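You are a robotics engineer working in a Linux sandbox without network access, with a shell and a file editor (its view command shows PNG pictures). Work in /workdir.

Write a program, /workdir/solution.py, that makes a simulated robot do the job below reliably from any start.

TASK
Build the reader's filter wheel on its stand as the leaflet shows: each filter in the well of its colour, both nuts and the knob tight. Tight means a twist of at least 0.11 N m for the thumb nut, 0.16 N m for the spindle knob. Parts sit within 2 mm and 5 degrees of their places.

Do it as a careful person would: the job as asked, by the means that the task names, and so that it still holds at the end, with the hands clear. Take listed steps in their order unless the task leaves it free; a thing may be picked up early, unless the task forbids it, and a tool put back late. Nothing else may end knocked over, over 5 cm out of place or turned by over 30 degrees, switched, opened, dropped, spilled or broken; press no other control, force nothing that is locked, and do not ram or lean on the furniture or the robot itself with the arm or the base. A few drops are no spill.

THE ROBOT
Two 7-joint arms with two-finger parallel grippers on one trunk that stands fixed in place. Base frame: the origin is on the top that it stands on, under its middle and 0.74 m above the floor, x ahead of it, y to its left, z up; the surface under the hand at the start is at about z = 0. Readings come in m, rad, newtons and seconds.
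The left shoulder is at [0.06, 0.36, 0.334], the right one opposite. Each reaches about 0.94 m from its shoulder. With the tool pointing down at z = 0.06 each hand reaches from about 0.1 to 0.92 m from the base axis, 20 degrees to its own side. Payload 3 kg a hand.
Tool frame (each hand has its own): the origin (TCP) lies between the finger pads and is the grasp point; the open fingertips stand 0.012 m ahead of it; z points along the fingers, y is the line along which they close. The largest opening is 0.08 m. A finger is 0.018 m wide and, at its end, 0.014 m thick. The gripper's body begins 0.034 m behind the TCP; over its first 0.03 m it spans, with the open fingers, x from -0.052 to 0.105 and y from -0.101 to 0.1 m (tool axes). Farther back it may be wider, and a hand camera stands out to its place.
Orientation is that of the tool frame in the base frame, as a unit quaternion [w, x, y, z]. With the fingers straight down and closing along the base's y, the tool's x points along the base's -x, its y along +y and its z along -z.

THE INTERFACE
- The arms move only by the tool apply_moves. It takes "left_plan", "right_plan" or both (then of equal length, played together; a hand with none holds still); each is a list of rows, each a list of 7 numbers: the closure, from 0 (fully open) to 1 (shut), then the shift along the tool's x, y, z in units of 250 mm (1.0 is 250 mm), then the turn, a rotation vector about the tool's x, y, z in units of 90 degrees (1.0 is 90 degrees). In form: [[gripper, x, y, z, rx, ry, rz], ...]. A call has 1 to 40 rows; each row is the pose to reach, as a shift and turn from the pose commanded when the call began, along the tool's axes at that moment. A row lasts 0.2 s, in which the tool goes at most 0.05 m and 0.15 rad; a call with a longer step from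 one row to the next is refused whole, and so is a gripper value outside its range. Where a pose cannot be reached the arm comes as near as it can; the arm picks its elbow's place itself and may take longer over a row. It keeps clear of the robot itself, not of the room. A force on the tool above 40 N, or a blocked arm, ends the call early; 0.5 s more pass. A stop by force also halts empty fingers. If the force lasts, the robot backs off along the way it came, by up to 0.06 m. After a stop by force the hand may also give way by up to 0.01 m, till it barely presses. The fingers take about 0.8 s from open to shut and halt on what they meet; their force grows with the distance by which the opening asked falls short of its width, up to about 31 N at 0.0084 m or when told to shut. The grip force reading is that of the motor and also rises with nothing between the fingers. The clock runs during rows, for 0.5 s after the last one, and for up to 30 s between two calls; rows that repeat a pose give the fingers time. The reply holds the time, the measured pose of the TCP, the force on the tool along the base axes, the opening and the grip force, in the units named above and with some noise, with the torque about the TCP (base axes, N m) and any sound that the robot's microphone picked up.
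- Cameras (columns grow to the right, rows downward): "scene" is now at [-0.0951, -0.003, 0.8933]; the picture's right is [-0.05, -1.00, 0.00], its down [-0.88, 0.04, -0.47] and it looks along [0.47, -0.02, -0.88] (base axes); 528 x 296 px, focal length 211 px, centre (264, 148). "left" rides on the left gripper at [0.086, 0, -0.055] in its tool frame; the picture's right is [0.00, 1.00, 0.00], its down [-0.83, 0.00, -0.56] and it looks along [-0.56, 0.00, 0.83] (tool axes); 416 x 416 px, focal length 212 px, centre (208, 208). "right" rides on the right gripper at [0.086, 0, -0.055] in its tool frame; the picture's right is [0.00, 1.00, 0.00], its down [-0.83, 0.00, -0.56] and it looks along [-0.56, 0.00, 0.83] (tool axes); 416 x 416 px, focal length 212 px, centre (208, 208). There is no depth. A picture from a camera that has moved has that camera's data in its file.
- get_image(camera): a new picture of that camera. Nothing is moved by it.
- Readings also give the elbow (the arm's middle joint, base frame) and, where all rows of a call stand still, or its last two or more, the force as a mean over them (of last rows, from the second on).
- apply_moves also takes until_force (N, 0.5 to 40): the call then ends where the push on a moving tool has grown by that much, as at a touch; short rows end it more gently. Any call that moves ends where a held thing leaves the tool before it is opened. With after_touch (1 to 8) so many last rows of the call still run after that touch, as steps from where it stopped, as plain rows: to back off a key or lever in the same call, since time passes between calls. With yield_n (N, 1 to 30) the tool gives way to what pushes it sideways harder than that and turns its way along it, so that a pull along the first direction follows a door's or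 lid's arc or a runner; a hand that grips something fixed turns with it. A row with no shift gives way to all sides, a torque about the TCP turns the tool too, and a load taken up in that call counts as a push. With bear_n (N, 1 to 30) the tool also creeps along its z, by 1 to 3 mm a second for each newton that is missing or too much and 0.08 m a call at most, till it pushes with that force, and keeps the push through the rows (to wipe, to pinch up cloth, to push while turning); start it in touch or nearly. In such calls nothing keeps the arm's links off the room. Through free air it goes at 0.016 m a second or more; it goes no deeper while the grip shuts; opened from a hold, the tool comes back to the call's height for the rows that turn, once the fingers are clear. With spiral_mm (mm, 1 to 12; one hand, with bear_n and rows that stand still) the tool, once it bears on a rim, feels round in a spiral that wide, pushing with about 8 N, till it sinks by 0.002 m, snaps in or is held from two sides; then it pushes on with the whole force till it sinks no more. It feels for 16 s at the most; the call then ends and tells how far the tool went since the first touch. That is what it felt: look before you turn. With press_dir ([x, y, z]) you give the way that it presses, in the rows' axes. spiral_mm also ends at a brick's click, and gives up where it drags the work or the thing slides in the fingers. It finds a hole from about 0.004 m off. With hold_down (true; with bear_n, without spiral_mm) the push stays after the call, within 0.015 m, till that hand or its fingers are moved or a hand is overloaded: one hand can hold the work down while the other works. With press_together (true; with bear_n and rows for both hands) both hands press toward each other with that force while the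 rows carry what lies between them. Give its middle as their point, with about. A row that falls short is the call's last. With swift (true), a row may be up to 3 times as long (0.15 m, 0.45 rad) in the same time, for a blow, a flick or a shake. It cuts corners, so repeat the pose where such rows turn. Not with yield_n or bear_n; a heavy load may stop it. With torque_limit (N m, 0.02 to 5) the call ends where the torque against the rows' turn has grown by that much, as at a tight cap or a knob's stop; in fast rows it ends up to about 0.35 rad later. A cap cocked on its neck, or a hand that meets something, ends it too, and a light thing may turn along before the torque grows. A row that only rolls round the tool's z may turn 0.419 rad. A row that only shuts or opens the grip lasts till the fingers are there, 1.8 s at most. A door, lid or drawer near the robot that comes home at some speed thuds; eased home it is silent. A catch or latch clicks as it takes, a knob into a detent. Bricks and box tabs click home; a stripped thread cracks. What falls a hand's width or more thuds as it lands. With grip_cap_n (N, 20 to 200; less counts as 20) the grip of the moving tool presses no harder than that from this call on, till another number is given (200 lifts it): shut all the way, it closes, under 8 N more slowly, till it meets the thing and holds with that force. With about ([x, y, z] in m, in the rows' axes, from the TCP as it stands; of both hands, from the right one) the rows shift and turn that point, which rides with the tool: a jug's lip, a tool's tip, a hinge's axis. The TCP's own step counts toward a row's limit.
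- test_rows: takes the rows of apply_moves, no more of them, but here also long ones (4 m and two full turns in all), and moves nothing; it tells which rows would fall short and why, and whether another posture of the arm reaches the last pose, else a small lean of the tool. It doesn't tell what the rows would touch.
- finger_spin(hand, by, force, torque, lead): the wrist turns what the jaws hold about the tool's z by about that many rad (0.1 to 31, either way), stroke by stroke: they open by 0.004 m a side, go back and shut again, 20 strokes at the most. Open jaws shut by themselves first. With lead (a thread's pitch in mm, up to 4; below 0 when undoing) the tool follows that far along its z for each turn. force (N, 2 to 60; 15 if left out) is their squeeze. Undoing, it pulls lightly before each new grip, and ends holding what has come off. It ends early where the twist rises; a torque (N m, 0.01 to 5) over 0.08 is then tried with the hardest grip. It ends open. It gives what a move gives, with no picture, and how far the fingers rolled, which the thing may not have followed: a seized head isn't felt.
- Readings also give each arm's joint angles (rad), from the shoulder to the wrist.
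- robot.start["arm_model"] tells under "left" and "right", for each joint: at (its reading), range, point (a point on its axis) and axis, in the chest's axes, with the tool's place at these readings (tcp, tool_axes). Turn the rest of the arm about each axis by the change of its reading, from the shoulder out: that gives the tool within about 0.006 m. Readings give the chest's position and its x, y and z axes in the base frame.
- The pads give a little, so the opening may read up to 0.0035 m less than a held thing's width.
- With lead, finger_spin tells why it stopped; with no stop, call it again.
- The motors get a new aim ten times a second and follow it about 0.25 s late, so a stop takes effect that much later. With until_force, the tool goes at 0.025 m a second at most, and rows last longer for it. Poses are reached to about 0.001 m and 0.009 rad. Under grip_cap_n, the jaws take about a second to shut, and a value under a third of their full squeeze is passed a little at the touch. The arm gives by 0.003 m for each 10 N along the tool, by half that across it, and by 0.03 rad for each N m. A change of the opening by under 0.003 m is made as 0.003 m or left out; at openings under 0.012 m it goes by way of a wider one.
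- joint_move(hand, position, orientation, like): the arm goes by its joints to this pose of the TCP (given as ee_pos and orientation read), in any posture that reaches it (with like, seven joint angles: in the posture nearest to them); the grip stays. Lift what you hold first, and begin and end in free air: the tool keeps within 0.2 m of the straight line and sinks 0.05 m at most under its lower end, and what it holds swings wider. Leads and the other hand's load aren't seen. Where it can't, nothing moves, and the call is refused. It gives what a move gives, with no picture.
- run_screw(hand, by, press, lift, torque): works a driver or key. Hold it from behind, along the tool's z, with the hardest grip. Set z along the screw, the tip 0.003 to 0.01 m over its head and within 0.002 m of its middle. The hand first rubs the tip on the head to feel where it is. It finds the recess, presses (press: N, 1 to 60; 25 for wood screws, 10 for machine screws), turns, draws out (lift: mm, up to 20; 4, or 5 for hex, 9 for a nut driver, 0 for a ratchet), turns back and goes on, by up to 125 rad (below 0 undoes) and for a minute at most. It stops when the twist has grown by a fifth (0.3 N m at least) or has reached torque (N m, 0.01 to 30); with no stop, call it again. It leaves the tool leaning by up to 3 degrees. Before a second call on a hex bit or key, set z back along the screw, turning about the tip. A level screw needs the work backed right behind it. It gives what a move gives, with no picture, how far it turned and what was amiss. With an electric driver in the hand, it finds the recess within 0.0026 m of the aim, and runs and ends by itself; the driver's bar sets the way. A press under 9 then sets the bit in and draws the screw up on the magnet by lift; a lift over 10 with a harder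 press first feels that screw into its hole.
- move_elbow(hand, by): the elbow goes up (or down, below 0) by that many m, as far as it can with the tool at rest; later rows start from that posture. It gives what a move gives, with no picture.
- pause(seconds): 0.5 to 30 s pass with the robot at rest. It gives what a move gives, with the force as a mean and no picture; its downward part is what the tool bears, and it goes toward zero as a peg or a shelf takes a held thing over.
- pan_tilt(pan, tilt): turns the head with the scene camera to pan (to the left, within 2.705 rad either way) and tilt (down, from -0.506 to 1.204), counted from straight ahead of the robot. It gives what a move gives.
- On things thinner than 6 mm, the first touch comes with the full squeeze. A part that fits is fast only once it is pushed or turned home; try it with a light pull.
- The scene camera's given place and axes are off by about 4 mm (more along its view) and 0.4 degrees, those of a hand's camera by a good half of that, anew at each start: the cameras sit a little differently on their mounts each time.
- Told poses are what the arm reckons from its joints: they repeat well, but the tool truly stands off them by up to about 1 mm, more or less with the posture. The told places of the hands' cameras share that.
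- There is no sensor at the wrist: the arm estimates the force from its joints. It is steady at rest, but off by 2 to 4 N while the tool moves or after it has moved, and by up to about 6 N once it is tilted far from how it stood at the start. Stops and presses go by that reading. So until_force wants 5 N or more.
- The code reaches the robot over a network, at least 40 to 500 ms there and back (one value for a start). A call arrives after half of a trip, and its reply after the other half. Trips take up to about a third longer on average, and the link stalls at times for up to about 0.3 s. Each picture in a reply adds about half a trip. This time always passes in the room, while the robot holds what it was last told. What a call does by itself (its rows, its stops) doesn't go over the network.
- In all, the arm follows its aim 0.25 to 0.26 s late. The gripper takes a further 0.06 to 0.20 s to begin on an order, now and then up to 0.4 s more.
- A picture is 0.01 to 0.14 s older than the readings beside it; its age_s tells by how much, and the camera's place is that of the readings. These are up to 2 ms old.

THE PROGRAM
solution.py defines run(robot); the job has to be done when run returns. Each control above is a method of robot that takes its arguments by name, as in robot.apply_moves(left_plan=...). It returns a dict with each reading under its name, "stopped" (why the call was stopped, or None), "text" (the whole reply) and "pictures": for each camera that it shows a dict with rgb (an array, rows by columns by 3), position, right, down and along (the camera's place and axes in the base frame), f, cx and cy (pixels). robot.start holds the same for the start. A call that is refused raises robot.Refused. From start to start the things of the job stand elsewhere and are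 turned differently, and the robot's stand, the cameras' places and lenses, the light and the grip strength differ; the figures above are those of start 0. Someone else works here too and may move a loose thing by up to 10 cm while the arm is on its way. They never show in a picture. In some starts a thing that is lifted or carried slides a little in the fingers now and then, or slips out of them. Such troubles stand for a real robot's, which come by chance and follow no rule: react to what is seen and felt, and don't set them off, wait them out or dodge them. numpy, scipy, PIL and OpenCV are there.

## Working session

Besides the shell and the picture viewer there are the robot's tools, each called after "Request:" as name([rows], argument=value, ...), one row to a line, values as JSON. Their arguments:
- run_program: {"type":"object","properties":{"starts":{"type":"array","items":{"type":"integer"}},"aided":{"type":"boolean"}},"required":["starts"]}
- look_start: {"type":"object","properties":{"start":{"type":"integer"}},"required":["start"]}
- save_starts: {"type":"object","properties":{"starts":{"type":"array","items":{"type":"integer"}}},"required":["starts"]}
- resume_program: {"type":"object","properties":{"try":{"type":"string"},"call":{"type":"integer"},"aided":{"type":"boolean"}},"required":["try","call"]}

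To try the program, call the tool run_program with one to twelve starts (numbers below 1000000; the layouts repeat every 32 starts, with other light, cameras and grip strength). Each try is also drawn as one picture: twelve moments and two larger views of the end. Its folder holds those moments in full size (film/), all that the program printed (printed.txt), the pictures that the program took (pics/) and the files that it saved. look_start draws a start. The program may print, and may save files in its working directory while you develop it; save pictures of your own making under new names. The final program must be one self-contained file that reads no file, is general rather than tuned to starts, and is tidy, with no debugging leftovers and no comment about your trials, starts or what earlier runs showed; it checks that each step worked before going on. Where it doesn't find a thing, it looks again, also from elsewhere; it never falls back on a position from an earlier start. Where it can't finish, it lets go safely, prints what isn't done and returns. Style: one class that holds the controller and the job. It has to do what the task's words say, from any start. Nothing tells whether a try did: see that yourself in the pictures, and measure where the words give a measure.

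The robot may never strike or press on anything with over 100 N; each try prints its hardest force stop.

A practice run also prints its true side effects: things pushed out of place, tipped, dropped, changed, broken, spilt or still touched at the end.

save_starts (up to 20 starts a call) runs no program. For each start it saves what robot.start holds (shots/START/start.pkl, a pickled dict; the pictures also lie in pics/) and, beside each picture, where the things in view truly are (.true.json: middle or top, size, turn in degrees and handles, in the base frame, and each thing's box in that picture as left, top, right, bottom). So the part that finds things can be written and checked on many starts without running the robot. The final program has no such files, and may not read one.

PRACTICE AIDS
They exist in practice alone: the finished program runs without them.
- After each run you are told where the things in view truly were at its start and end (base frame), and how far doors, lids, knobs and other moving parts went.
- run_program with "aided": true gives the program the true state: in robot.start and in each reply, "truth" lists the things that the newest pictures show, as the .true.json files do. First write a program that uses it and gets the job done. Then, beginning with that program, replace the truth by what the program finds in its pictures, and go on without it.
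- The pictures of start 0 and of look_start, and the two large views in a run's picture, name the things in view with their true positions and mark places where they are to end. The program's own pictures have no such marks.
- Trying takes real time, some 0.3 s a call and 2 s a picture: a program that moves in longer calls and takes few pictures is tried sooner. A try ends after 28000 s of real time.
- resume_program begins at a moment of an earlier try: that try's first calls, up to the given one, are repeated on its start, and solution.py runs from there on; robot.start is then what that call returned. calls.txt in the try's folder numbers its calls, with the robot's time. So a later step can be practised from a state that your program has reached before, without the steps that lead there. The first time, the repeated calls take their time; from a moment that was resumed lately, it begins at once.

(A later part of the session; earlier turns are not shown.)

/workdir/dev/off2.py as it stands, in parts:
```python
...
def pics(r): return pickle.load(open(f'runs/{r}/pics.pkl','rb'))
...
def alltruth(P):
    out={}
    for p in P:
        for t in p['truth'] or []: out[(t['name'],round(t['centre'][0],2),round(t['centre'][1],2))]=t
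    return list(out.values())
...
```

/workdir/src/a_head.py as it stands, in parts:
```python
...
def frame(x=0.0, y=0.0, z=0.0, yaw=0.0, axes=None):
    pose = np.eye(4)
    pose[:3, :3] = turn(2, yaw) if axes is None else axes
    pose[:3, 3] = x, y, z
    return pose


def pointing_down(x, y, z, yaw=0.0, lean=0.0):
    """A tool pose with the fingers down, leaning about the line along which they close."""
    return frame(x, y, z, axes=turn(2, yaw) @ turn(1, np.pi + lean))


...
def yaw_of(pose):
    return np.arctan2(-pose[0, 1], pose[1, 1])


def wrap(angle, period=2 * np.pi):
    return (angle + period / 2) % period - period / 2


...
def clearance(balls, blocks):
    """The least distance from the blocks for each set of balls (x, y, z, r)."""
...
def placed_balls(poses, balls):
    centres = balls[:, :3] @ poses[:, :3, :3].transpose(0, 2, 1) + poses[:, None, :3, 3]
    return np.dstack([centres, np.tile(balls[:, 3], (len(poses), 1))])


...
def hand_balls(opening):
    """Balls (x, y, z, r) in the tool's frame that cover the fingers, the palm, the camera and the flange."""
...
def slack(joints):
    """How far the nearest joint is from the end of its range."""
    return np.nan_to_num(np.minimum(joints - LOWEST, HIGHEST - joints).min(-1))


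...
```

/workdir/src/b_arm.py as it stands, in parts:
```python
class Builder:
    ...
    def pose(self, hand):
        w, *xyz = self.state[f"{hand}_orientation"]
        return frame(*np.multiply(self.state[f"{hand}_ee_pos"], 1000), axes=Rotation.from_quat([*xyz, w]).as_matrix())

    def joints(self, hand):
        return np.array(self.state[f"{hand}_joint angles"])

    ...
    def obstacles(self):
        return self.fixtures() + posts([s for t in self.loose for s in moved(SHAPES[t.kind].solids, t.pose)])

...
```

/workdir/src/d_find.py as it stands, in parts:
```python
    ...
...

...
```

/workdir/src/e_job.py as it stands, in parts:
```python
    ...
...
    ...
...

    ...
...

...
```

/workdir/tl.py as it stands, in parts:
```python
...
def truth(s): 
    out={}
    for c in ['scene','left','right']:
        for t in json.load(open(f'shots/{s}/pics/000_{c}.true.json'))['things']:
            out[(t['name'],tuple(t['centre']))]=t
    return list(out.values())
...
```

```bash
        field = self.edge_field(self.sample(view.tone, pixels) * free[..., None]) * cv2.erode(free, None)[..., None]
        best = 0
        for r in radii:
            size = int(r / step) + 3
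            v, u = np.mgrid[-size:size + 1, -size:size + 1]
            ring = np.exp(-(np.hypot(u, v) - r / step) ** 2)
            ring = ring / ring.sum() * np.exp(2j * np.arctan2(v, u))
            best = np.maximum(best, cv2.filter2D(field[..., 0], -1, ring.real) + cv2.filter2D(field[..., 1], -1, ring.imag))
        peaks = best == cv2.dilate(best, np.ones((int(2 * min(radii) / step) | 1,) * 2))
        return ground[peaks & (best > 0.22)][:, :2]

    # ---------------------------------------------------------------- finding things

    def key_marks(self, view, kind, pose):
        """How well a disc's turn agrees with the colours of the wells, or with the holes for the studs."""
        if kind == "plate":
            return self.match(view, STUD_HOLES, pose)[0]
        return sum((self.tint(view, carry(pose @ WELLS[colour], circle(14.7, 8, 16)))
                    * np.exp(-1j * np.radians(hue))).real for colour, hue in HUES.items())

    def sight(self, view, kinds, guess):
        """The part of one of these kinds that best fits the picture near a pose."""
        disc = kinds[0] in DISCS
        grid = (6, 2, np.radians(np.arange(0, 45, 3)), 1.0) if disc else (6, 1)
        found = {kind: self.search([view], SHAPES[kind], guess, *grid) for kind in kinds}
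        kind = max(kinds, key=lambda name: found[name][1])
        pose, tint, leeway = found[kind][0], 0j, (3, 3, 0, 0, 0, 0.05 * disc)
        pose = self.fit([view], SHAPES[kind], pose, leeway, reach=2.0)
        if disc:
            pose = max((pose @ frame(yaw=k * np.pi / 4) for k in range(8)), key=lambda p: self.key_marks(view, kind, p))
            pose = self.fit([view], SHAPES[kind], pose, leeway, reach=2.0)
        eye = carry(inv(pose), self.camera(view)[:3, 3])
        if kind == "filter":
            wall = circle(12.5, 8, 48)
            wall = wall[wall[:, :2] @ eye[:2] > 7 * norm(eye[:2])]
            tint = max((self.tint(view, carry(pose, points)) for points in (circle(11, 14, 32), wall)), key=abs)
        score = self.match(view, SHAPES[kind], pose)[0]
        return SimpleNamespace(kind=kind, pose=pose, tint=tint, score=score, trust=score - norm(eye) / 1000)

    def note(self, thing):
        """Put a sighting on the map, unless a better one lies in its place."""
        radius = PARTS[thing.kind].radius
        rivals = [t for t in self.loose if gap(t.pose, thing.pose) < 0.85 * (radius + PARTS[t.kind].radius)]
        best = max(rivals + [thing], key=lambda t: t.trust + 0.4 * (t.kind in DISCS))
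        best.tint = max((t.tint for t in rivals + [thing] if t.kind == best.kind), key=abs)
        self.loose = [t for t in self.loose if not any(t is rival for rival in rivals)] + [best]

    def floor_at(self, x, y):
        """The height of what a part would lie on."""
        probe = np.array([(x, y, 3, 0)])
        return max([0] + [2 * floor[1][2] for floor in self.floors if clearance(probe, [floor]) == 0])

    def scan(self, view):
        """Put all the parts that a picture shows on the map."""
        eye = self.camera(view)[:3, 3]
        for kinds, z, step in ((DISCS, 4, 3), ([kind for kind in PARTS if kind not in DISCS], 14, 1.25)):
            screens = self.fixtures() + self.arm_blocks(OTHER[view.camera], view.joints[OTHER[view.camera]])
            if kinds != DISCS:
                screens += posts([s for t in self.loose if t.kind in DISCS for s in moved(SHAPES[t.kind].solids, t.pose)])
            for x, y in self.circles(view, [PARTS[kind].radius for kind in kinds], z, step):
                floor = self.floor_at(x, y)
                x, y = (x, y) + (eye[:2] - (x, y)) * floor / (eye[2] - z)
                sight_line = np.c_[np.linspace((x, y, floor + 9), eye, 40), np.full(40, 4)]
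                if x > -40 and clearance(sight_line, screens) > 0:
                    thing = self.sight(view, kinds, frame(x, y, floor))
                    if thing.score > 0.42:
                        self.note(thing)

    def look_from(self, hands, x, y, z, yaw):
        """A picture from a pose of either of the hands, or None if it can't be reached."""
        if self.go_over([(hand, [pointing_down(x, y, z, yaw)]) for hand in hands], 80, z) is not None:
            return self.look(self.hand)
        return None

    def calibrate(self, hand, guess):
        """Look at the stand from all sides: that tells its place, and how the hand's camera is mounted."""
        views = []
        for x, y, z, yaw in STAND_VIEWS:
            yaw *= -SIDES[hand]
            views.append(self.look_from([hand], *guess[:3, 3] + turn(2, yaw) @ (x, y, z), yaw))
        views, shape = [view for view in views if view], SHAPES["stand"]
        if len(views) < 3:
            raise Setback(f"the {hand} hand does not get over the stand")
        each = [self.fit([view], shape, self.search([view], shape, guess, 24, 2, (-0.03, 0, 0.03), 1.5)[0],
                         (5, 5, 5, 0, 0, 0.05), reach=5) for view in views]
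        rows = np.vstack([np.c_[-self.camera(view)[:3, :3], np.eye(3)[:, :2]] for view in views])
        answer = np.linalg.lstsq(rows, np.concatenate([pose[:3, 3] for pose in each]), rcond=None)[0]
        self.mounts[hand] @= frame(*answer[:3])
        yaw = np.median([difference(guess, pose)[5] for pose in each]) + yaw_of(guess)
        stand = self.fit(views, shape, frame(*answer[3:], 0, yaw), (5, 5, 0.3, 0, 0, 0.05), calibrate=True)
        if np.mean([self.match(view, shape, stand) for view in views]) < 0.45:
            self.mounts[hand] = np.eye(4)
            raise Setback("the stand is not where it seemed to be")
        bench = np.vstack([self.colours_at(view, carry(stand, circle(135, 0, 100))) for view in views])
        self.balance[hand] = (0.85, 1, 1.12) / np.median(bench / bench.mean(1, keepdims=True), 0)
        self.stands[hand] = stand
        return views

    def furnish(self, stand, leaflet, tray, doubt):
        """Set up the obstacles: the leaflet's slope, the walls and the next bench, the stand's base and the tray."""
        slope = leaflet @ frame(axes=turn(1, np.arctan2(88, 178))) @ frame(85)
        self.room = [block(slope, 85, 210, -100, 297 + doubt, doubt), block(stand @ frame(-900), 500, 2000, 0, 2000, 10),
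                     block(stand @ frame(0, -1100), 2000, 500, 0, 2000, 10), block(stand @ frame(0, 1120), 2000, 500, 0, 180)]
        self.floors = [block(stand, 85, 85, 0, 8), block(tray, 50, 95, 0, 7)]

    def survey(self, pan):
        """Find the stand and its surroundings with the head's camera, then look at the bench with each hand."""
        self.call("pan_tilt", pan=pan, tilt=1.12)
        scene = [self.look("scene")]
        stand, score = self.search(scene, SHAPES["stand"], frame(300, 0, 0, np.pi), 200, 5, blur=0.5)
        if score < 0.25:
            raise Setback("the stand is not in sight")
        x, y = stand[:2, 3]
        leaflet = self.search(scene, SHAPES["leaflet"], frame(x + 190, y), 130, 5, np.arange(-10, 11) * 0.03, 0.5)[0]
        tray = self.search(scene, SHAPES["tray"], frame(x, y - 200), 150, 5, (-0.1, 0, 0.1), 0.5)[0]
        self.furnish(stand, leaflet, tray, 20)
        views = []
        for hand, places in FIRST_VIEWS.items():
            views += self.calibrate(hand, stand)
            views += filter(None, [self.look_from([hand], x, y, 220, yaw) for x, y, yaw in places])
        leaflet = self.search(views, SHAPES["leaflet"], leaflet, 16, 2, np.arange(-2, 3) * 0.01, 1.5)[0]
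        tray = self.search(views, SHAPES["tray"], tray, 16, 2, (-0.03, 0, 0.03), 1)[0]
        self.furnish(self.stands["right"], leaflet, tray, 5)
        for view in views:
            self.scan(view)

    def find(self, step):
        """The likeliest part on the map for a step. Where there is none, look round, nearby at first."""
        x, y = self.pose(self.hand)[:2, 3]
        yaw = yaw_of(self.pose(self.hand))
        places = [(x, y, yaw + k * np.pi / 2) for k in (0, 2)]
        places += sorted(MORE_VIEWS + FIRST_VIEWS["left"] + FIRST_VIEWS["right"],
                         key=lambda place: np.hypot(place[0] - x, place[1] - y))
        while True:
            things = [t for t in self.loose if t.kind == step.kind]
            likely = [t for t in things if step.colour in (None, colour_of(t.tint))]
            if likely:
                return max(likely, key=lambda t: t.trust)
            if not places:
                raise Failure(f"the {step.name} is nowhere to be seen")
            x, y, yaw = places.pop(0)
            view = self.look_from(SIDES, x, y, 220, yaw)
            if view:
                self.scan(view)
E
cat > src/e_job.py <<'E'

    # ---------------------------------------------------------------- handling

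    def reach_for(self, thing, opening):
        """Bring a hand over a part, upright if it can be, and return the tool's pose for the grip."""
        x, y, z = thing.pose[:3, 3] + (0, 0, PARTS[thing.kind].grip)
        for leans in ((0,), (-0.15, 0.15), (-0.3, 0.3), (-0.45, 0.45)):
            tools = [pointing_down(x, y, z, yaw, lean) @ frame(z=-6 * abs(lean))
                     for yaw in np.arange(24) * np.pi / 12 for lean in leans]
            tool = self.go_over([(hand, tools) for hand in SIDES], opening)
            if tool is not None:
                return tool
        raise Setback("no hand gets at it")

    def pick(self, step):
        """Take a step's part, looking again on the way down in case it has been moved."""
        thing, part = self.find(step), PARTS[step.kind]
        self.loose = [t for t in self.loose if t is not thing]
        opening = part.width + (14 if thing.pose[2, 3] < 20 else 6)
        tool = self.reach_for(thing, opening)
        self.opening[self.hand] = opening
        kinds = [kind for kind in PARTS if (kind in DISCS) == (step.kind in DISCS)]
        for height in (TRAVEL_HEIGHT, thing.pose[2, 3] + part.top + 28, None):
            if height is None:
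                self.feel(tool, stride=5)
            elif height < TRAVEL_HEIGHT:
                self.move(drawn_back(tool, height))
            view = self.look(self.hand)
            seen = self.sight(view, kinds if height else [step.kind], thing.pose)
            if seen.score < 0.35 or gap(seen.pose, thing.pose) > (7 if height else 3):
                self.scan(view)
                raise Setback("it is not where it was")
            seen.tint = max(seen.tint, thing.tint, key=abs)
            if seen.kind != step.kind or step.colour not in (None, colour_of(seen.tint)):
                self.note(seen)
                raise Setback("from nearby it is another part")
            tool[:2, 3] += seen.pose[:2, 3] - thing.pose[:2, 3]
            thing = seen
        if abs(self.pose(self.hand)[2, 3] - tool[2, 3]) > 2:
            self.note(thing)
            raise Setback("the fingers met something")
        grasp = inv(self.pose(self.hand)) @ thing.pose
        grasp[1, 3] = 0
        self.grip(0)
        if abs(self.width(self.hand) - part.width + 1) > 2.5:
            self.grip(opening)
            raise Setback("the fingers did not get it")
        self.held = SimpleNamespace(kind=step.kind, tint=thing.tint, grasp=grasp)
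        self.rise()

    def carry_over(self, seats, ways):
        """Bring the held part over one of some poses, in one of so many turns. Returns that pose or None."""
        tools = [seat @ frame(yaw=k * 2 * np.pi / ways + (ways > 2) * -yaw_of(inv(self.held.grasp))) @ inv(self.held.grasp)
                 for seat in seats for k in range(ways)]
        tool = self.go_over([(self.hand, tools)], PARTS[self.held.kind].width + 4)
        return None if tool is None else tool @ self.held.grasp

    def release(self):
        """Let go of the held part and go up. Returns a sighting of where it was left."""
        held, self.held = self.held, None
        pose = self.pose(self.hand) @ held.grasp
        self.grip(PARTS[held.kind].width + 4.5)
        self.rise()
        return SimpleNamespace(kind=held.kind, pose=frame(*pose[:3, 3], yaw_of(pose)), tint=held.tint, trust=1)

    def set_down(self):
        """Put the held part on a free spot of the bench nearby."""
        here, radius = self.pose(self.hand), PARTS[self.held.kind].radius
        spots = np.array([(x, y, 10, radius) for x in range(200, 540, 20) for y in range(-460, 480, 20)])
        cost = (norm(spots[:, :2] - here[:2, 3], axis=1)
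                + 20 * np.maximum(30 - clearance(spots[:, None], self.obstacles()), 0))
        for x, y, *_ in spots[cost.argsort()[:40:4]]:
            spot = self.carry_over([frame(x, y)], 12)
            if spot is not None:
                tool = spot @ inv(self.held.grasp)
                self.move(drawn_back(tool, tool[2, 3] + 20))
                self.feel(tool)
                thing = self.release()
                thing.pose[2, 3] = 0
                self.note(thing)
                return
        raise Failure("there is no free spot to put the part down")

    # ---------------------------------------------------------------- assembling

    def assembly(self):
        return self.stands[self.hand] @ frame(yaw=self.wheel_play)

    def measure_assembly(self, view, screens):
        """The assembly's pose as this picture shows it, past some cylinders that hide it."""
        pose = self.assembly()
        shape = self.fitted(frame()) if self.done else SHAPES["stand"]
        shape = shape._replace(solids=shape.solids + SPINDLE * bool(self.done), screens=moved(screens, inv(pose)))
        return self.fit([view], shape, pose, (0.3, 0.3, 0, 0, 0, 0.01 if self.done else 0.001))

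    def measure_grasp(self, view):
        """The held part's pose in the tool's frame as the picture shows it; it must not have slid."""
        kind, expected = self.held.kind, view.tool @ self.held.grasp
        leeway = (2, 2, 1, 0.02, 0.02, 0.03) if kind in DISCS else (2, 2, 0, 0, 0, 0)
        pose = self.fit([view], SHAPES[kind], expected, leeway, reach=4)
        slide = difference(expected, pose)
        if self.match(view, SHAPES[kind], pose)[0] < 0.35 or norm(slide[:3]) > 1.5 or norm(slide[3:5]) > 0.03:
            raise Setback("it has slid in the fingers")
        return inv(view.tool) @ pose

    def insert(self, tool):
        """Lower the held part until the tool is at its pose, feeling for the way in where it catches."""
        wiggle = np.outer(np.sin(np.arange(1, 25) * np.pi / 6) * np.linspace(0.02, 0.06, 24), (0, 0, 0, 0, 0, 1))
        self.feel(frame(z=-0.5) @ tool)
        for changes, options in 2 * [(np.zeros((3, 6)), {"spiral_mm": 3}), (wiggle, {})]:
            if self.pose(self.hand)[2, 3] < tool[2, 3] + 1.2:
                return
            self.play(changes, bear_n=8, **options)
            here = self.pose(self.hand)
            self.feel(frame(z=tool[2, 3] - here[2, 3] - 0.5) @ here)
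        if self.pose(self.hand)[2, 3] > tool[2, 3] + 1.2:
            raise Setback("it does not go in")

    def screw_home(self, part):
        """Run the held part down its thread with long strokes of the wrist, then tighten it."""
        hand, sign = self.hand, SIGNS[self.hand][6]
        first, last = (LOWEST[6] + 0.35, HIGHEST[6] - 0.35)[::int(sign)]

        def roll(angle):
            count = int(abs(angle) / 0.4) + 1
            return np.outer(np.arange(1, count + 1) / count, (0, 0, 0, 0, 0, angle))

        rest = (THREAD_TURNS - 0.3) * 2 * np.pi
        while True:
            angle = min(rest, max(sign * (last - self.joints(hand)[6]), 0.1))
            rest -= angle
            lead = (0, 0, part.pitch * angle / (2 * np.pi), 0, 0, 0)
            if self.play(np.vstack([lead, roll(angle) + lead]), torque_limit=part.torque) or rest < 0.1:
                break
            back = roll(-min(rest + 2.5, abs(self.joints(hand)[6] - first)))
            self.play(np.vstack([np.zeros(6), back, back[-1]]), [part.width + 8] * (len(back) + 1) + [0])
        for _ in range(4):
            reply = self.call("finger_spin", hand=hand, by=12, force=30, torque=part.torque, lead=part.pitch)
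            if "rose to the torque" in reply["text"]:
                return
        raise Failure("the thread does not tighten")

    def check_seat(self, step, thing):
        """Look whether the part that was let go sits in its place; if not, it counts as loose again."""
        view = self.look(self.hand)
        shape = SHAPES[step.kind]
        if step.kind == "wheel":
            assembly = frame(z=-28) @ self.fit([view], shape, self.assembly() @ step.seat, (0.3, 0.3, 0, 0, 0, 0.03))
        else:
            assembly = self.measure_assembly(view, moved(shape.solids, thing.pose))
        seat = assembly @ step.seat
        shape = shape._replace(screens=self.fitted(inv(step.seat)).solids)
        heights = np.arange(-2, 20, 0.5)
        scores = self.match(view, shape, seat, np.outer(heights, (0, 0, 1)))
        if scores.max() < 0.3:
            self.scan(view)
            raise Setback("it is not in its place")
        if heights[scores.argmax()] > 1.5:
            thing.pose = frame(z=heights[scores.argmax()]) @ seat
            self.note(thing)
            raise Setback("it sits too high")
        self.wheel_play = difference(self.stands[self.hand], assembly)[5]

    def mount(self, step):
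        """Put the held part in its seat."""
        part = PARTS[step.kind]
        if self.held.grasp[2, 2] > -0.997:
            raise Setback("it has to be taken again with an upright hand")
        start = frame(z=part.pitch * THREAD_TURNS) @ step.seat
        seat = self.carry_over([self.assembly() @ start], part.ways)
        if seat is None:
            raise Setback("the hand does not get it to its seat")
        above = frame(z=part.entry + 6 - start[2, 3])
        self.move(above @ seat @ inv(self.held.grasp))
        view = self.look(self.hand)
        self.held.grasp = self.measure_grasp(view)
        screens = moved(SHAPES[step.kind].solids, view.tool @ self.held.grasp)
        tool = self.measure_assembly(view, screens) @ inv(self.assembly()) @ seat @ inv(self.held.grasp)
        self.move(frame(z=-3) @ above @ tool)
        self.insert(tool)
        if part.pitch:
            self.screw_home(part)
        self.check_seat(step, self.release())

    # ---------------------------------------------------------------- the job

    def recover(self):
        """Get the hand up and empty."""
        try:
            self.rise()
            if self.held:
                self.set_down()
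        except Setback as setback:
            print(f"Making way: {setback}.")

    def persist(self, name, action):
        """Do something, beginning again after each setback."""
        for attempt in range(ATTEMPTS):
            try:
                return action(attempt)
            except Setback as setback:
                print(f"{name}: {setback}; trying again.")
                self.recover()
        raise Failure(f"{name} failed {ATTEMPTS} times")

    def prepare(self, attempt):
        for self.hand in SIDES:
            self.rise(370)
        for self.hand in sorted(SIDES, key=lambda hand: SIDES[hand] * self.pose(hand)[1, 3]):
            self.park()
        self.survey(pan=0.25 * (0, 1, -1)[attempt % 3])

    def assemble(self, step):
        if not self.held:
            self.pick(step)
        self.mount(step)
        self.done.append(step)

    def build(self):
        try:
            self.persist("survey", self.prepare)
            for step in STEPS:
                self.persist(step.name, lambda _: self.assemble(step))
            print("The filter wheel is built.")
        except (Failure, self.robot.Refused) as failure:
            print(f"Stopped: {failure}. Not done: {', '.join(step.name for step in STEPS[len(self.done):])}.")
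        try:
            self.recover()
            self.park()
        except (Setback, Failure, self.robot.Refused) as failure:
            print(f"The {self.hand} hand is not parked: {failure}.")


def run(robot):
    Builder(robot).build()
E
python3 - <<'E'
s=open('/workdir/src/c_vision.py').read()
s=s.replace("            view.tool = self.pose(camera)\n","            view.tool, view.joints = self.pose(camera), {hand: self.joints(hand) for hand in SIDES}\n")
open('/workdir/src/c_vision.py','w').write(s)
s=open('/workdir/src/a_head.py').read()
s=s.replace('''{"right": ((260, -30, np.pi), (420, -400, np.pi), (400, -380, 0), (380, -20, 0)),
               "left": ((420, 360, -np.pi), (420, 360, 0))}''','''{"right": [(260, -30, np.pi), (420, -400, np.pi), (400, -380, 0), (380, -20, 0)],
               "left": [(420, 360, -np.pi), (420, 360, 0)]}''')
open('/workdir/src/a_head.py','w').write(s)
E
cat > dev/mk.py <<'E'
import sys
src=''.join(open(f'/workdir/src/{n}.py').read() for n in ('a_head','b_arm','c_vision','d_find','e_job'))
if __name__=='__main__':
    for extra in sys.argv[1:]: src+='\n\n'+open(f'/workdir/dev/{extra}.py').read()
    compile(src,'solution.py','exec'); open('/workdir/solution.py','w').write(src); print(len(src.splitlines()),'lines')
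E
cat > dev/off2.py <<'E'
import sys,pickle,glob,time; sys.path.insert(0,'/workdir'); sys.path.insert(0,'/workdir/dev')
import mk; exec(mk.src)
from tl import sheet
import tl
np.set_printoptions(precision=2,suppress=True,linewidth=170)
def pics(r): return pickle.load(open(f'runs/{r}/pics.pkl','rb'))
def overlay(s,v,items,sc=3,crop=True,gain=1.5,mask=False):
    im=np.clip(v.rgb*gain,0,255)
    if mask: im[v.free==0]+=(40,0,0)
    im=cv2.resize(np.clip(im,0,255).astype(np.uint8),None,fx=sc,fy=sc,interpolation=cv2.INTER_CUBIC); U=[]
    for shape,pose in items:
        uv=(s.edges_at(v,shape,pose)[1]+0.5)*sc-0.5; U.append(uv)
        for u in uv:
            if abs(u).max()<9999: cv2.circle(im,(int(round(u[0])),int(round(u[1]))),1,(0,255,0),-1)
    if crop:
        U=np.vstack(U); a=np.maximum(U.min(0)-25,0).astype(int); b=(U.max(0)+25).astype(int); im=im[a[1]:b[1],a[0]:b[0]]
    return im[::-1,::-1] if v.camera!='scene' else im
def alltruth(P):
    out={}
    for p in P:
        for t in p['truth'] or []: out[(t['name'],round(t['centre'][0],2),round(t['centre'][1],2))]=t
    return list(out.values())
STARTS=(1,2,3,4,5,6,7,8,9,11,13,14)
KIND={'filter wheel':'wheel','retaining plate':'plate','optical filter':'filter','thumb nut':'nut','drive pulley':'pulley','spindle knob':'knob'}
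class Fake:
    """Kinematic stand-in for the robot."""
    class Refused(Exception): pass
    def __init__(s): s.start={}; s.log=[]; [s.set(h,Builder.nearest_posture(h,PARKED[h]),s.start) for h in SIDES]
    def set(s,h,q,d,w=80):
        T=forward(h,q)[0][0]; x=Rotation.from_matrix(T[:3,:3]).as_quat()
        d.update({h+'_joint angles':list(q),h+'_ee_pos':T[:3,3]/1000,h+'_orientation':[x[3],*x[:3]],h+'_grip_width':w/1000,'stopped':None,'text':''}); return d
    def joint_move(s,hand,position,orientation,like): s.log.append((hand,np.array(position)*1000,np.array(like))); return s.set(hand,np.array(like),{})
    def test_rows(s,**k): return {'text':'ok'}
    def pan_tilt(s,**k): return {}
    def get_image(s,camera): return {'pictures':{camera:s.p}}
class Off(Builder):
    def __init__(s,P=None): super().__init__(Fake()); s.P=P
    def load(s,p):
        s.robot.p=p; h=p['cam']
        if h in SIDES:
            x=Rotation.from_matrix(p['pose'][1]).as_quat(); s.state.update({h+'_ee_pos':p['pose'][0],h+'_orientation':[x[3],*x[:3]],h+'_grip_width':p.get('width',80)/1000})
        v=Builder.look(s,h); v.truth=p.get('truth'); v.name=p['name']; return v
    def look(s,c): return s.load(s.P[0])
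    def look_from(s,hands,x,y,z,yaw):
        k=[i for i,p in enumerate(s.P) if p['cam']==hands[0] and p['name']==('survey' if z==220 else 'stand')]
        if not k: return None
        return s.load(s.P.pop(k[0]))
E
cat > dev/u1.py <<'E'
exec(open('dev/off2.py').read())
rng=np.random.default_rng(0)
for h in SIDES:
    for k in range(200):
        T=pointing_down(*rng.uniform((100,-500,10),(600,500,300)),rng.uniform(-3,3),rng.uniform(-.4,.4)); J=inverse(h,T); ok=slack(J)>0
        if ok.any(): assert abs(forward(h,J[ok])[0]-T).max()<1e-5
st=tl.load(0)
for h in SIDES: print(forward(h,np.array(st[h+'_joint angles']))[0][0][:3,3],st[h+'_ee_pos'],Builder.nearest_posture(h,PARKED[h]))
for st in STARTS:
    P=pics(f'012_start{st}'); T=alltruth(P); s=Off(P); t0=time.time(); s.survey(0); t1=time.time()-t0
    T=[t for t in T if t['name'] in KIND]; used=set(); out=[]
    for t in sorted(s.loose,key=lambda t:t.kind):
        d=[np.hypot(*(np.array(u['centre'][:2])*1000-t.pose[:2,3])) for u in T]; j=int(np.argmin(d))
        if d[j]<10 and KIND[T[j]['name']]==t.kind:
            used.add(j); out.append(f"{colour_of(t.tint) if t.kind=='filter' else t.kind}:{t.score:.2f}/{d[j]:.0f}"+(f"/y{np.degrees(wrap(yaw_of(t.pose)-np.radians(T[j]['yaw']))):.0f}" if t.kind in DISCS else ''))
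        else: print('     FALSE',t.kind,colour_of(t.tint),t.pose[:3,3].round(),round(t.score,2),round(t.trust,2),round(d[j]),T[j]['name'])
    print(st,f'{t1:.1f}s',*out)
    for j,u in enumerate(T):
        if j not in used: print('     MISSED',u['name'],u['centre'])
E
python3 dev/u1.py
```

```text
/dev/vda        252G  1.8G   80G   3% /
[580.62 254.06 338.09] [0.5805, 0.2545, 0.3379] [-0.03 -0.55  0.    2.51  0.    1.18 -0.03]
[ 475.43 -294.54  310.66] [0.4757, -0.2945, 0.3102] [-0.03 -0.55  0.    2.51  0.    1.18 -0.03]
     FALSE filter white [ 237. -347.   -0.] 0.45 0.07 23 optical filter
     FALSE knob white [270.  39.  -0.] 0.46 -0.02 84 filter wheel
     FALSE nut white [409. 246.   0.] 0.43 -0.07 74 retaining plate
     FALSE nut white [445. 244.   0.] 0.47 -0.03 70 retaining plate
1 17.0s teal:0.83/3 white:0.89/5 red:0.83/4 blue:0.89/3 green:0.86/2 violet:0.92/0 orange:0.91/1 yellow:0.93/1 knob:0.82/1 nut:0.89/2 nut:0.87/1 plate:0.77/1/y89 pulley:0.84/2 wheel:0.80/2/y-90
     FALSE filter white [ 283. -253.    7.] 0.45 0.15 88 optical filter
     FALSE filter white [ 328. -253.    7.] 0.45 0.15 81 optical filter
     FALSE filter white [ 283. -109.    7.] 0.45 0.16 43 optical filter
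     FALSE filter white [ 330. -152.    7.] 0.43 0.14 96 optical filter
     FALSE filter white [ 330. -109.    7.] 0.51 0.23 62 optical filter
     FALSE filter violet [ 502. -230.    0.] 0.51 0.05 25 optical filter
     FALSE knob white [ 67. -20.   0.] 0.43 -0.21 100 drive pulley
2 14.3s red:0.89/1 yellow:0.90/1 violet:0.93/1 teal:0.92/1 green:0.93/0 orange:0.94/2 blue:0.97/1 white:0.94/1 knob:0.82/2 nut:0.97/1 nut:0.84/0 plate:0.84/2/y3 pulley:0.92/0 wheel:0.77/1/y-90
     FALSE filter blue [ 148. -152.    0.] 0.48 0.11 20 optical filter
     FALSE filter white [ 325. -105.    7.] 0.42 0.2 78 optical filter
     FALSE filter green [164.  33.  -0.] 0.46 -0.09 22 optical filter
     FALSE knob white [  85. -567.   -0.] 0.49 -0.04 266 drive pulley
     FALSE nut white [398. -33.   8.] 0.42 0.15 81 optical filter
     FALSE nut white [403. 132.   8.] 0.46 0.1 78 optical filter
3 13.7s teal:0.86/1 blue:0.83/3 white:0.92/1 violet:0.93/1 yellow:0.94/2 orange:0.95/1 green:0.90/1 red:0.95/1 knob:0.85/1 nut:0.82/2 nut:0.96/1 plate:0.77/1/y62 pulley:0.75/2 wheel:0.70/1/y-90
     FALSE filter blue [ 438. -354.    0.] 0.42 0.06 21 optical filter
4 12.1s yellow:0.87/1 green:0.85/1 red:0.90/1 violet:0.88/1 teal:0.84/1 blue:0.87/1 white:0.90/1 orange:0.92/2 knob:0.77/1 nut:0.96/0 nut:0.87/1 plate:0.68/1/y-140 pulley:0.74/1 wheel:0.75/1/y-90
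     FALSE filter green [  34. -110.   -0.] 0.46 0.08 22 optical filter
     FALSE filter yellow [ 116. -215.   -0.] 0.45 0.05 22 optical filter
     FALSE filter white [ 290. -229.    0.] 0.43 0.05 22 optical filter
     FALSE filter white [ 391. -142.   -0.] 0.47 0.04 25 optical filter
     FALSE filter white [179. -27.  -0.] 0.45 -0.13 107 thumb nut
     FALSE nut white [308.  18.   8.] 0.49 0.22 62 optical filter
     FALSE nut white [306. 179.   8.] 0.49 0.17 53 optical filter
5 11.8s yellow:0.83/1 orange:0.91/1 violet:0.79/1 green:0.81/1 blue:0.85/3 white:0.87/1 red:0.96/2 teal:0.93/1 knob:0.86/2 nut:0.85/1 nut:0.96/1 plate:0.86/0/y97 pulley:0.94/1 wheel:0.88/0/y-91
     FALSE filter white [154.  -2.   0.] 0.42 -0.17 24 optical filter
     FALSE filter white [112. -41.   0.] 0.44 -0.19 27 optical filter
     FALSE filter white [153.  31.  -0.] 0.45 -0.11 23 optical filter
     FALSE knob white [61. 51.  0.] 0.42 0.07 83 optical filter
6 12.7s violet:0.74/2 green:0.78/2 white:0.90/1 yellow:0.90/1 blue:0.93/2 orange:0.94/1 red:0.94/1 teal:0.95/2 knob:0.82/1 nut:0.71/2 nut:0.92/1 plate:0.80/1/y-162 pulley:0.93/1 wheel:0.66/2/y-90
     FALSE filter blue [199. -61.   0.] 0.51 -0.02 22 optical filter
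     FALSE filter green [  96. -100.    0.] 0.44 0.06 21 optical filter
7 11.9s orange:0.91/1 green:0.83/1 blue:0.88/1 yellow:0.91/1 white:0.93/1 violet:0.87/2 red:0.91/1 teal:0.88/1 knob:0.84/1 nut:0.79/1 nut:0.94/1 plate:0.73/1/y-144 pulley:0.64/1 wheel:0.79/2/y-90
     FALSE filter white [ 327. -110.    7.] 0.46 0.21 70 optical filter
8 12.2s orange:0.85/2 red:0.90/1 blue:0.83/1 green:0.92/1 violet:0.91/1 teal:0.84/1 yellow:0.95/1 white:0.92/1 knob:0.83/1 nut:0.77/2 nut:0.89/0 plate:0.79/2/y-88 pulley:0.88/2 wheel:0.74/1/y-90
     FALSE filter white [ 328. -209.    7.] 0.47 0.21 143 thumb nut
     FALSE filter white [ 283. -305.    7.] 0.48 0.2 75 thumb nut
     FALSE filter white [ 330. -305.    7.] 0.48 0.2 121 thumb nut
     FALSE filter white [ 330. -262.    7.] 0.43 0.13 130 thumb nut
     FALSE filter white [ 153. -241.   -0.] 0.42 0.06 22 optical filter
     FALSE filter white [213.  33.   0.] 0.53 0.01 23 optical filter
9 13.7s blue:0.85/1 yellow:0.92/1 red:0.86/1 orange:0.92/1 green:0.88/1 violet:0.86/1 teal:0.91/1 white:0.89/1 knob:0.85/1 nut:0.76/1 nut:0.83/1 plate:0.67/1/y34 pulley:0.97/1 wheel:0.73/0/y-91
     FALSE filter white [  80. -568.   -0.] 0.47 -0.07 302 optical filter
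     FALSE filter teal [131. -83.  -0.] 0.47 -0.09 24 optical filter
     FALSE filter white [143.  50.   0.] 0.47 -0.08 22 optical filter
     FALSE nut white [133. -63.  -0.] 0.51 0.17 20 optical filter
11 11.5s violet:0.78/2 teal:0.83/1 yellow:0.86/1 red:0.93/1 green:0.86/0 blue:0.94/1 white:0.87/1 orange:0.95/1 knob:0.78/1 nut:0.73/0 nut:0.89/1 plate:0.75/1/y-15 pulley:0.64/2 wheel:0.85/1/y-91
     FALSE filter red [163. -58.   0.] 0.45 -0.11 25 optical filter
     FALSE filter teal [ 501. -287.    0.] 0.46 0.03 21 optical filter
     FALSE filter white [159. -21.  -0.] 0.48 -0.1 23 optical filter
13 12.5s orange:0.90/1 blue:0.94/3 green:0.84/1 teal:0.89/3 violet:0.94/1 white:0.87/2 yellow:0.90/2 red:0.94/2 knob:0.89/0 nut:0.91/2 nut:0.94/2 plate:0.76/2/y-24 pulley:0.69/0 wheel:0.86/1/y-90
     FALSE filter white [ 284. -254.    7.] 0.44 0.14 107 thumb nut
     FALSE filter white [ 330. -254.    7.] 0.44 0.14 108 optical filter
     FALSE filter white [ 281. -152.    7.] 0.42 0.12 112 thumb nut
     FALSE filter white [ 327. -152.    7.] 0.43 0.13 71 thumb nut
     FALSE filter white [ 284. -110.    7.] 0.47 0.18 103 thumb nut
     FALSE filter orange [ 516. -195.    0.] 0.45 -0.03 22 optical filter
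     FALSE filter white [ 328. -110.    7.] 0.52 0.26 59 thumb nut
     FALSE filter red [ 452. -291.    0.] 0.66 0.27 25 optical filter
     FALSE filter white [203.  84.  -0.] 0.49 -0.0 21 optical filter
     FALSE knob white [  86. -569.   -0.] 0.45 -0.08 267 thumb nut
     FALSE knob white [109. -67.  -0.] 0.57 -0.01 34 drive pulley
14 13.6s violet:0.86/1 green:0.88/2 blue:0.85/1 orange:0.95/1 red:0.93/1 teal:0.95/1 white:0.91/1 yellow:0.96/1 knob:0.86/0 nut:0.75/1 nut:0.91/1 plate:0.79/2/y97 pulley:0.80/1 wheel:0.76/1/y-90
```

```bash
cd /workdir; sed -i 's/if thing.score > 0.42:/if thing.score > 0.55:/; s/< 0.85 \* (radius + PARTS\[t.kind\].radius)\]/< radius + PARTS[t.kind].radius]/' src/d_find.py; ls shots; cat > dev/u2.py <<'E'
exec(open('dev/off2.py').read())
import os
def layout(st):
    T=tl.truth(st)
    if os.path.exists(f'runs/012_start{st}'): T=alltruth(pics(f'012_start{st}'))
    return T
def setup(st):
    T=layout(st); s=Off(); g=lambda n:[t for t in T if t['name']==n][0]; c=lambda n:np.array(g(n)['centre'])*1000
    S=frame(*c('filter holder')[:2]+(25,225),0,np.pi); s.stands={h:S for h in SIDES}
    s.furnish(S,frame(*c('leaflet')[:2],0,np.radians(g('leaflet')['yaw']+90))@frame(-92.5),frame(*c('filter holder')[:2]),5)
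    s.loose=[SimpleNamespace(kind=KIND[t['name']],pose=frame(*np.array(t['centre'][:2])*1000,0,np.radians(t['yaw']-90)),tint=0j,trust=1) for t in T if t['name'] in KIND]
    return s
if __name__=='__main__':
  for st in map(int,sys.argv[1:]):
    s=setup(st); t0=time.time(); print('start',st,s.stands['left'][:2,3])
    for step in STEPS:
        th=[t for t in s.loose if t.kind==step.kind]
        if not th: print('   none',step.name); s.done.append(step); continue
        th=th[0]; s.loose=[t for t in s.loose if t is not th]; n=len(s.robot.log); op=PARTS[th.kind].width+14
        try: tool=s.reach_for(th,op)
        except Setback as e: print('  FAIL',step.name,th.pose[:2,3],e); s.done.append(step); continue
        q=s.joints(s.hand); lean=np.arccos(-tool[2,2]); n1=len(s.robot.log)
        cl=clearance(placed_balls(tool[None],hand_balls(op)),s.obstacles())[0]
        s.held=SimpleNamespace(kind=th.kind,grasp=inv(tool if lean<.01 else pointing_down(*tool[:3,3],yaw_of(tool)))@th.pose); s.check_hold=lambda:None
        seat=s.carry_over([s.assembly()@frame(z=PARTS[th.kind].pitch*6)@step.seat],PARTS[th.kind].ways)
        t2=seat@inv(s.held.grasp) if seat is not None else np.eye(4); cl2=clearance(placed_balls(t2[None],hand_balls(PARTS[th.kind].width+4)),s.obstacles())[0]
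        odd=lean>.01 or abs(q[4])>.5 or n1-n>2 or len(s.robot.log)-n1>1 or cl<6 or seat is None or slack(q)<.25
        if odd or st==0: print('  ',step.name,th.pose[:2,3],s.hand,f'yaw {yaw_of(tool):.2f} lean {lean:.2f} cl {cl:.1f}',q,'moves',n1-n,len(s.robot.log)-n1,'NOSEAT' if seat is None else f'rel {np.degrees(wrap(yaw_of(t2)-yaw_of(s.assembly()@step.seat),np.pi)):.0f} cl {cl2:.1f}')
        s.held=None; s.done.append(step)
    print('   ',round(time.time()-t0,1),'s',len(s.robot.log),'moves',''.join(l[0][0] for l in s.robot.log))
E
python3 dev/u2.py 0 1 2 3 4 5 6 7 8 9 10 11 12 13 14 15
```

```text
0
1
10
11
12
13
14
15
2
3
4
5
6
7
8
9
start 0 [330. -55.]
   wheel [262. 150.] right yaw -0.00 lean 0.00 cl 60.1 [ 1.19  0.32 -0.    2.23  0.    0.6   1.19] moves 1 2 rel -67 cl 5.0
   teal filter [ 191. -100.] left yaw -2.09 lean 0.00 cl 22.2 [ 1.29  0.16  0.    2.47 -0.    0.51 -0.8 ] moves 2 1 rel 45 cl 2.5
   blue filter [ 423. -268.] right yaw -0.00 lean 0.00 cl 38.0 [ 0.25 -0.08  0.    2.81  0.    0.41  0.25] moves 2 1 rel -60 cl 2.5
   violet filter [ 198. -247.] left yaw -2.62 lean 0.00 cl 34.2 [ 1.35  0.49  0.    1.94  0.    0.71 -1.27] moves 2 1 rel -60 cl 2.5
   white filter [ 453. -189.] left yaw -0.52 lean 0.00 cl 26.5 [0.95 0.63 0.   1.7  0.   0.81 0.43] moves 1 1 rel -60 cl 2.5
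   red filter [ 244. -454.] right yaw 1.83 lean 0.15 cl 36.9 [ 0.2  -0.16 -0.25  2.92  2.63 -0.38  1.74] moves 2 2 rel 15 cl 3.4
   orange filter [ 429. -360.] right yaw -0.00 lean 0.00 cl 36.6 [-1.33 -0.59  1.52  2.75  1.01  0.71 -0.7 ] moves 1 1 rel -60 cl 2.5
   yellow filter [ 199. -339.] left yaw -2.62 lean 0.15 cl 17.8 [ 0.66  0.93  0.84  1.55 -0.64  0.93 -0.97] moves 3 2 rel 60 cl 3.3
   green filter [461. -93.] left yaw 0.26 lean 0.00 cl 20.0 [ 0.85  0.45 -0.    2.01  0.    0.68  1.11] moves 1 1 rel 60 cl 2.5
   retaining plate [535. 355.] left yaw 0.79 lean 0.00 cl 93.0 [ 0.01  0.15 -0.    2.49  0.    0.5   0.8 ] moves 3 2 rel 67 cl 5.0
   thumb nut 1 [424.  87.] left yaw -2.36 lean 0.00 cl 30.9 [ 0.64  0.11  0.    2.55  0.    0.48 -1.71] moves 1 1 rel 0 cl 9.8
   thumb nut 2 [469.  -3.] left yaw -0.26 lean 0.00 cl 16.9 [ 0.73  0.31 -0.    2.24  0.    0.59  0.46] moves 1 1 rel -45 cl 9.8
   drive pulley [ 548. -372.] right yaw 0.52 lean 0.00 cl 38.0 [-0.02  0.18  0.    2.44  0.    0.52 -0.55] moves 2 1 rel 30 cl 5.4
   spindle knob [ 414. -476.] right yaw 0.26 lean 0.00 cl 48.8 [-0.32 -0.08 -0.    2.82  0.    0.41 -0.58] moves 1 1 rel -60 cl 11.6
    2.0 s 41 moves rrrrlllrrrlllllrrrrrrllllllllllllllllrrrr
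start 1 [330. -55.]
   wheel [218. 105.] right yaw 1.31 lean 0.00 cl 58.7 [ 1.24  0.19  0.    2.43  0.    0.52 -0.07] moves 1 2 rel -25 cl 5.0
   teal filter [ 213. -293.] left yaw -2.88 lean 0.00 cl 25.9 [ 0.82  0.72  0.6   1.7  -0.51  0.88 -1.24] moves 2 1 rel 0 cl 2.5
   violet filter [ 349. -429.] right yaw 2.09 lean 0.00 cl 35.1 [ 0.9  -1.37 -1.53  2.92 -1.48  1.38 -1.43] moves 2 1 rel 60 cl 2.5
   white filter [ 410. -334.] right yaw 2.36 lean 0.00 cl 26.9 [ 1.38 -1.22 -1.55  2.75 -1.41  1.25 -1.38] moves 1 1 rel 15 cl 2.5
   yellow filter [ 225. -367.] left yaw -2.36 lean 0.15 cl 8.9 [ 0.82  0.9   0.64  1.44 -0.46  0.89 -0.83] moves 3 1 rel 60 cl 3.3
   retaining plate [438. 314.] left yaw -1.31 lean 0.00 cl 110.1 [ 0.12 -0.06 -0.    2.79  0.    0.42 -1.19] moves 1 1 rel -73 cl 4.6
   drive pulley [ 405. -504.] right yaw -1.83 lean 0.00 cl 88.8 [ 0.19 -0.1  -0.62  2.81 -0.14  0.42  1.54] moves 1 1 rel -30 cl 5.4
   spindle knob [ 419. -233.] right yaw -1.31 lean 0.00 cl 26.9 [ 0.34 -0.06  0.    2.79  0.    0.42  1.65] moves 1 1 rel -30 cl 11.6
    1.8 s 34 moves rrrrlllllrrrrrrrrrllllllllllrrrrrr
start 2 [330.  45.]
   wheel [154. 204.] right yaw 1.31 lean 0.00 cl 30.1 [1.41 0.37 0.   2.14 0.   0.63 0.1 ] moves 1 2 rel 60 cl 5.0
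   red filter [ 320. -333.] right yaw 2.88 lean 0.15 cl 24.9 [ 1.32 -0.14 -0.92  2.81  2.53 -0.36  1.23] moves 2 1 rel 15 cl 3.4
    2.0 s 33 moves rrrrrrrrrrrrrrrlllllllllrrrllllll
start 3 [330.  45.]
   wheel [137. 195.] right yaw 2.09 lean 0.00 cl 47.1 [ 1.19  0.35  0.24  2.18 -0.14  0.62 -0.56] moves 1 2 rel 75 cl 5.0
   white filter [ 394. -317.] right yaw -0.00 lean 0.00 cl 32.5 [ 1.39 -1.22 -1.54  2.8  -1.42  1.25  1.03] moves 2 1 rel 15 cl 2.5
   thumb nut 2 [ 116. -103.] left yaw -1.57 lean 0.00 cl 21.0 [ 0.28  0.33  1.11  2.49 -0.56  0.58  0.28] moves 2 2 rel -90 cl 9.8
   drive pulley [ 214. -335.] left yaw 2.88 lean 0.00 cl 21.0 [ 0.72  0.97  0.86  1.47 -0.79  1.08 -1.65] moves 1 1 rel 15 cl 5.4
    1.6 s 36 moves rrrrlllllllrrrrrrrrrlllllrrrllllllrr
start 4 [330. -55.]
   wheel [175. 114.] right yaw 2.36 lean 0.00 cl 33.2 [ 1.33  0.18  0.    2.44  0.    0.52 -1.02] moves 1 2 rel 79 cl 5.0
   white filter [ 395. -311.] right yaw -0.00 lean 0.00 cl 31.3 [ 1.41 -1.22 -1.54  2.79 -1.42  1.25  1.05] moves 1 1 rel 30 cl 2.5
   red filter [ 328. -482.] right yaw -0.52 lean 0.15 cl 53.9 [-0.36 -0.2  -0.09  2.91 -0.01  0.59  0.09] moves 1 1 rel 30 cl 3.4
   retaining plate [382. 345.] left yaw 1.31 lean 0.00 cl 129.8 [-1.05 -0.6   1.35  2.89  1.03  0.69  0.66] moves 1 1 rel -17 cl 4.6
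   thumb nut 1 [ 283. -406.] right yaw -1.31 lean 0.15 cl 16.3 [ 1.06 -0.09 -0.86  2.82  2.59 -0.43 -1.12] moves 2 1 rel 45 cl 10.6
   spindle knob [ 188. -408.] left yaw -2.62 lean 0.45 cl 6.6 [ 0.63  1.16  0.96  1.32 -0.51  0.92 -1.18] moves 2 2 rel 0 cl 14.0
    2.0 s 34 moves rrrrrrrrrrrrrrrrrrlllllrrrrrllllll
start 5 [230.  95.]
   teal filter [ 407. -162.] right yaw 1.31 lean 0.00 cl 24.8 [ 0.52 -0.02 -0.    2.73  0.    0.43 -0.79] moves 2 2 rel 60 cl 2.5
   blue filter [ 431. -287.] right yaw -0.26 lean 0.00 cl 47.0 [ 0.19 -0.07  0.    2.8   0.    0.41  0.46] moves 1 1 rel 30 cl 2.5
   violet filter [ 102. -131.] left yaw -2.09 lean 0.00 cl 20.5 [ 0.32  0.47  1.11  2.38 -0.72  0.67 -0.11] moves 2 0 NOSEAT
   red filter [  16. -122.] left yaw 2.09 lean 0.00 cl 26.8 [ 0.23  1.03  1.42  2.35 -1.25  1.1  -1.73] moves 3 2 rel 15 cl 2.5
   orange filter [ 105. -234.] left yaw -1.57 lean 0.15 cl 10.7 [ 0.92  0.42  0.54  2.21 -0.44  0.46  0.22] moves 2 1 rel 30 cl 3.4
   retaining plate [223. 555.] left yaw -1.57 lean 0.30 cl 40.1 [-1.26 -0.15  0.98  2.89  2.56 -0.3   1.84] moves 1 0 NOSEAT
  FAIL thumb nut 2 [84. 23.] no hand gets at it
   drive pulley [ 365. -235.] right yaw 0.26 lean 0.00 cl 31.8 [ 1.63 -1.23 -1.53  2.82 -1.42  1.26  1.03] moves 1 1 rel -15 cl 5.4
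   spindle knob [ 347. -118.] right yaw -0.79 lean 0.00 cl 28.0 [ 0.7  -0.08  0.    2.81  0.    0.41  1.49] moves 1 1 rel -15 cl 11.6
    3.6 s 34 moves rrrrrrrrrrllrrrlllllllllllllrrrrrr
start 6 [280.  -5.]
   wheel [143. 202.] right yaw 1.31 lean 0.00 cl 31.1 [1.42 0.36 0.   2.16 0.   0.62 0.12] moves 1 0 NOSEAT
   teal filter [ 357. -343.] right yaw 0.79 lean 0.00 cl 24.0 [ 1.19 -1.37 -1.53  2.91 -1.48  1.38  0.17] moves 3 1 rel 0 cl 2.5
   red filter [ 309. -429.] right yaw 2.62 lean 0.15 cl 55.3 [ 0.88 -0.17 -0.87  2.83  2.52 -0.35  1.11] moves 2 1 rel 45 cl 3.4
   orange filter [ 94. -60.] left yaw -1.57 lean 0.00 cl 2.6 [-0.02  0.37  1.41  2.62 -0.7   0.58  0.42] moves 2 2 rel 30 cl 2.5
   yellow filter [136.  15.] left yaw -2.36 lean 0.00 cl 12.9 [ 1.35 -0.13  0.    2.87  0.    0.4  -1.  ] moves 1 1 rel -60 cl 2.5
   green filter [ 219. -358.] left yaw -2.36 lean 0.15 cl 7.3 [ 0.69  0.96  0.82  1.49 -0.65  0.92 -0.72] moves 1 1 rel 60 cl 3.3
   retaining plate [426. 383.] left yaw -2.36 lean 0.00 cl 92.7 [-0.06 -0.1   0.    2.83  0.    0.41 -2.42] moves 1 1 rel -39 cl 5.2
   thumb nut 2 [  74. -239.] left yaw -1.83 lean 0.30 cl 7.6 [ 0.83  0.4   0.62  2.34 -0.47  0.22 -0.  ] moves 1 1 rel -90 cl 10.7
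   drive pulley [ 375. -244.] right yaw -0.00 lean 0.00 cl 39.4 [ 1.61 -1.22 -1.54  2.8  -1.42  1.26  1.25] moves 2 1 rel -30 cl 5.4
    2.1 s 34 moves rrrrrrlllllllrrrllllllllllllllrrrr
start 7 [330.  45.]
   wheel [228. 272.] right yaw 1.83 lean 0.00 cl 34.9 [ 1.12  0.58  0.21  1.8  -0.16  0.78 -0.42] moves 1 2 rel -35 cl 5.0
   red filter [ 376. -317.] right yaw -0.79 lean 0.00 cl 36.7 [ 1.34 -1.26 -1.53  2.85 -1.44  1.28  1.82] moves 1 1 rel 15 cl 2.5
   yellow filter [  77. -110.] left yaw 2.36 lean 0.00 cl 32.7 [ 0.2   0.55  1.27  2.44 -0.86  0.72 -1.79] moves 2 2 rel 60 cl 2.5
   green filter [184.   3.] left yaw 2.62 lean 0.00 cl 24.4 [ 1.24 -0.07  0.    2.8   0.    0.41 -2.43] moves 1 1 rel 60 cl 2.5
   drive pulley [ 590. -248.] right yaw 1.05 lean 0.00 cl 22.1 [ 0.21  0.3   0.    2.25  0.    0.59 -0.84] moves 2 3 rel 75 cl 5.4
    1.5 s 35 moves rrrrrrrrrrrrrrlllllllllllllllrrrrrr
start 8 [330.  45.]
   wheel [227. 296.] right yaw 2.09 lean 0.00 cl 35.8 [ 0.81  0.74  0.61  1.67 -0.52  0.89 -0.47] moves 1 2 rel -14 cl 5.0
   violet filter [ 587. -223.] right yaw 0.79 lean 0.00 cl 2.9 [ 0.25  0.31  0.    2.24  0.    0.59 -0.53] moves 2 2 rel -60 cl 2.5
   yellow filter [ 401. -301.] right yaw -0.26 lean 0.00 cl 39.8 [ 1.47 -1.22 -1.55  2.77 -1.41  1.25  1.33] moves 1 1 rel 60 cl 2.5
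   green filter [ 245. -346.] right yaw 0.79 lean 0.00 cl 33.7 [-1.06 -0.24  0.95  2.89 -2.66 -0.44  1.79] moves 1 1 rel 60 cl 2.5
   retaining plate [580. 398.] left yaw -0.00 lean 0.00 cl 31.8 [-0.07  0.26  0.    2.33  0.    0.56 -0.07] moves 2 3 rel 20 cl 4.8
   spindle knob [140.   9.] left yaw 2.62 lean 0.00 cl 13.9 [ 1.35 -0.12  0.    2.85  0.    0.4  -2.32] moves 1 1 rel 0 cl 11.6
    1.7 s 34 moves rrrrrrrrrrrrrrrrrrrrrrllllllllllll
start 9 [330. -55.]
   wheel [225. 262.] right yaw 1.83 lean 0.00 cl 34.7 [ 1.12  0.55  0.21  1.85 -0.16  0.76 -0.42] moves 1 2 rel 25 cl 5.0
   teal filter [ 428. -394.] right yaw 1.83 lean 0.00 cl 44.6 [-0.09 -0.09 -0.    2.82  0.    0.41 -1.92] moves 1 1 rel -60 cl 2.5
   violet filter [ 398. -484.] right yaw -0.00 lean 0.00 cl 54.7 [-0.35 -0.12 -0.    2.85  0.    0.4  -0.35] moves 1 1 rel -60 cl 2.5
  FAIL yellow filter [ 135. -254.] no hand gets at it
   green filter [ 235. -511.] right yaw 1.57 lean 0.15 cl 49.2 [ 0.26 -0.11 -0.59  2.84  2.59 -0.39  1.76] moves 2 1 rel -60 cl 3.3
   retaining plate [437. 320.] left yaw -0.00 lean 0.00 cl 108.0 [ 0.11 -0.07  0.    2.79  0.    0.42  0.11] moves 2 1 rel -83 cl 5.0
   thumb nut 2 [ 209. -311.] left yaw 2.88 lean 0.00 cl 21.9 [ 0.7   0.87  0.82  1.6  -0.73  1.   -1.65] moves 2 2 rel 0 cl 9.8
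    1.9 s 34 moves rrrrrrrrrrrrlllllrrrlllrrrllllllrrTraceback (most recent call last):
  File "/workdir/dev/u2.py", line 15, in <module>
    s=setup(st); t0=time.time(); print('start',st,s.stands['left'][:2,3])
  File "/workdir/dev/u2.py", line 9, in setup
    S=frame(*c('filter holder')[:2]+(25,225),0,np.pi); s.stands={h:S for h in SIDES}
             ~^^^^^^^^^^^^^^^^^
  File "/workdir/dev/u2.py", line 8, in <lambda>
    T=layout(st); s=Off(); g=lambda n:[t for t in T if t['name']==n][0]; c=lambda n:np.array(g(n)['centre'])*1000
                                                                                             ~^^^
  File "/workdir/dev/u2.py", line 8, in <lambda>
    T=layout(st); s=Off(); g=lambda n:[t for t in T if t['name']==n][0]; c=lambda n:np.array(g(n)['centre'])*1000
                                      ~~~~~~~~~~~~~~~~~~~~~~~~~~~~~~^^^
IndexError: list index out of range
```

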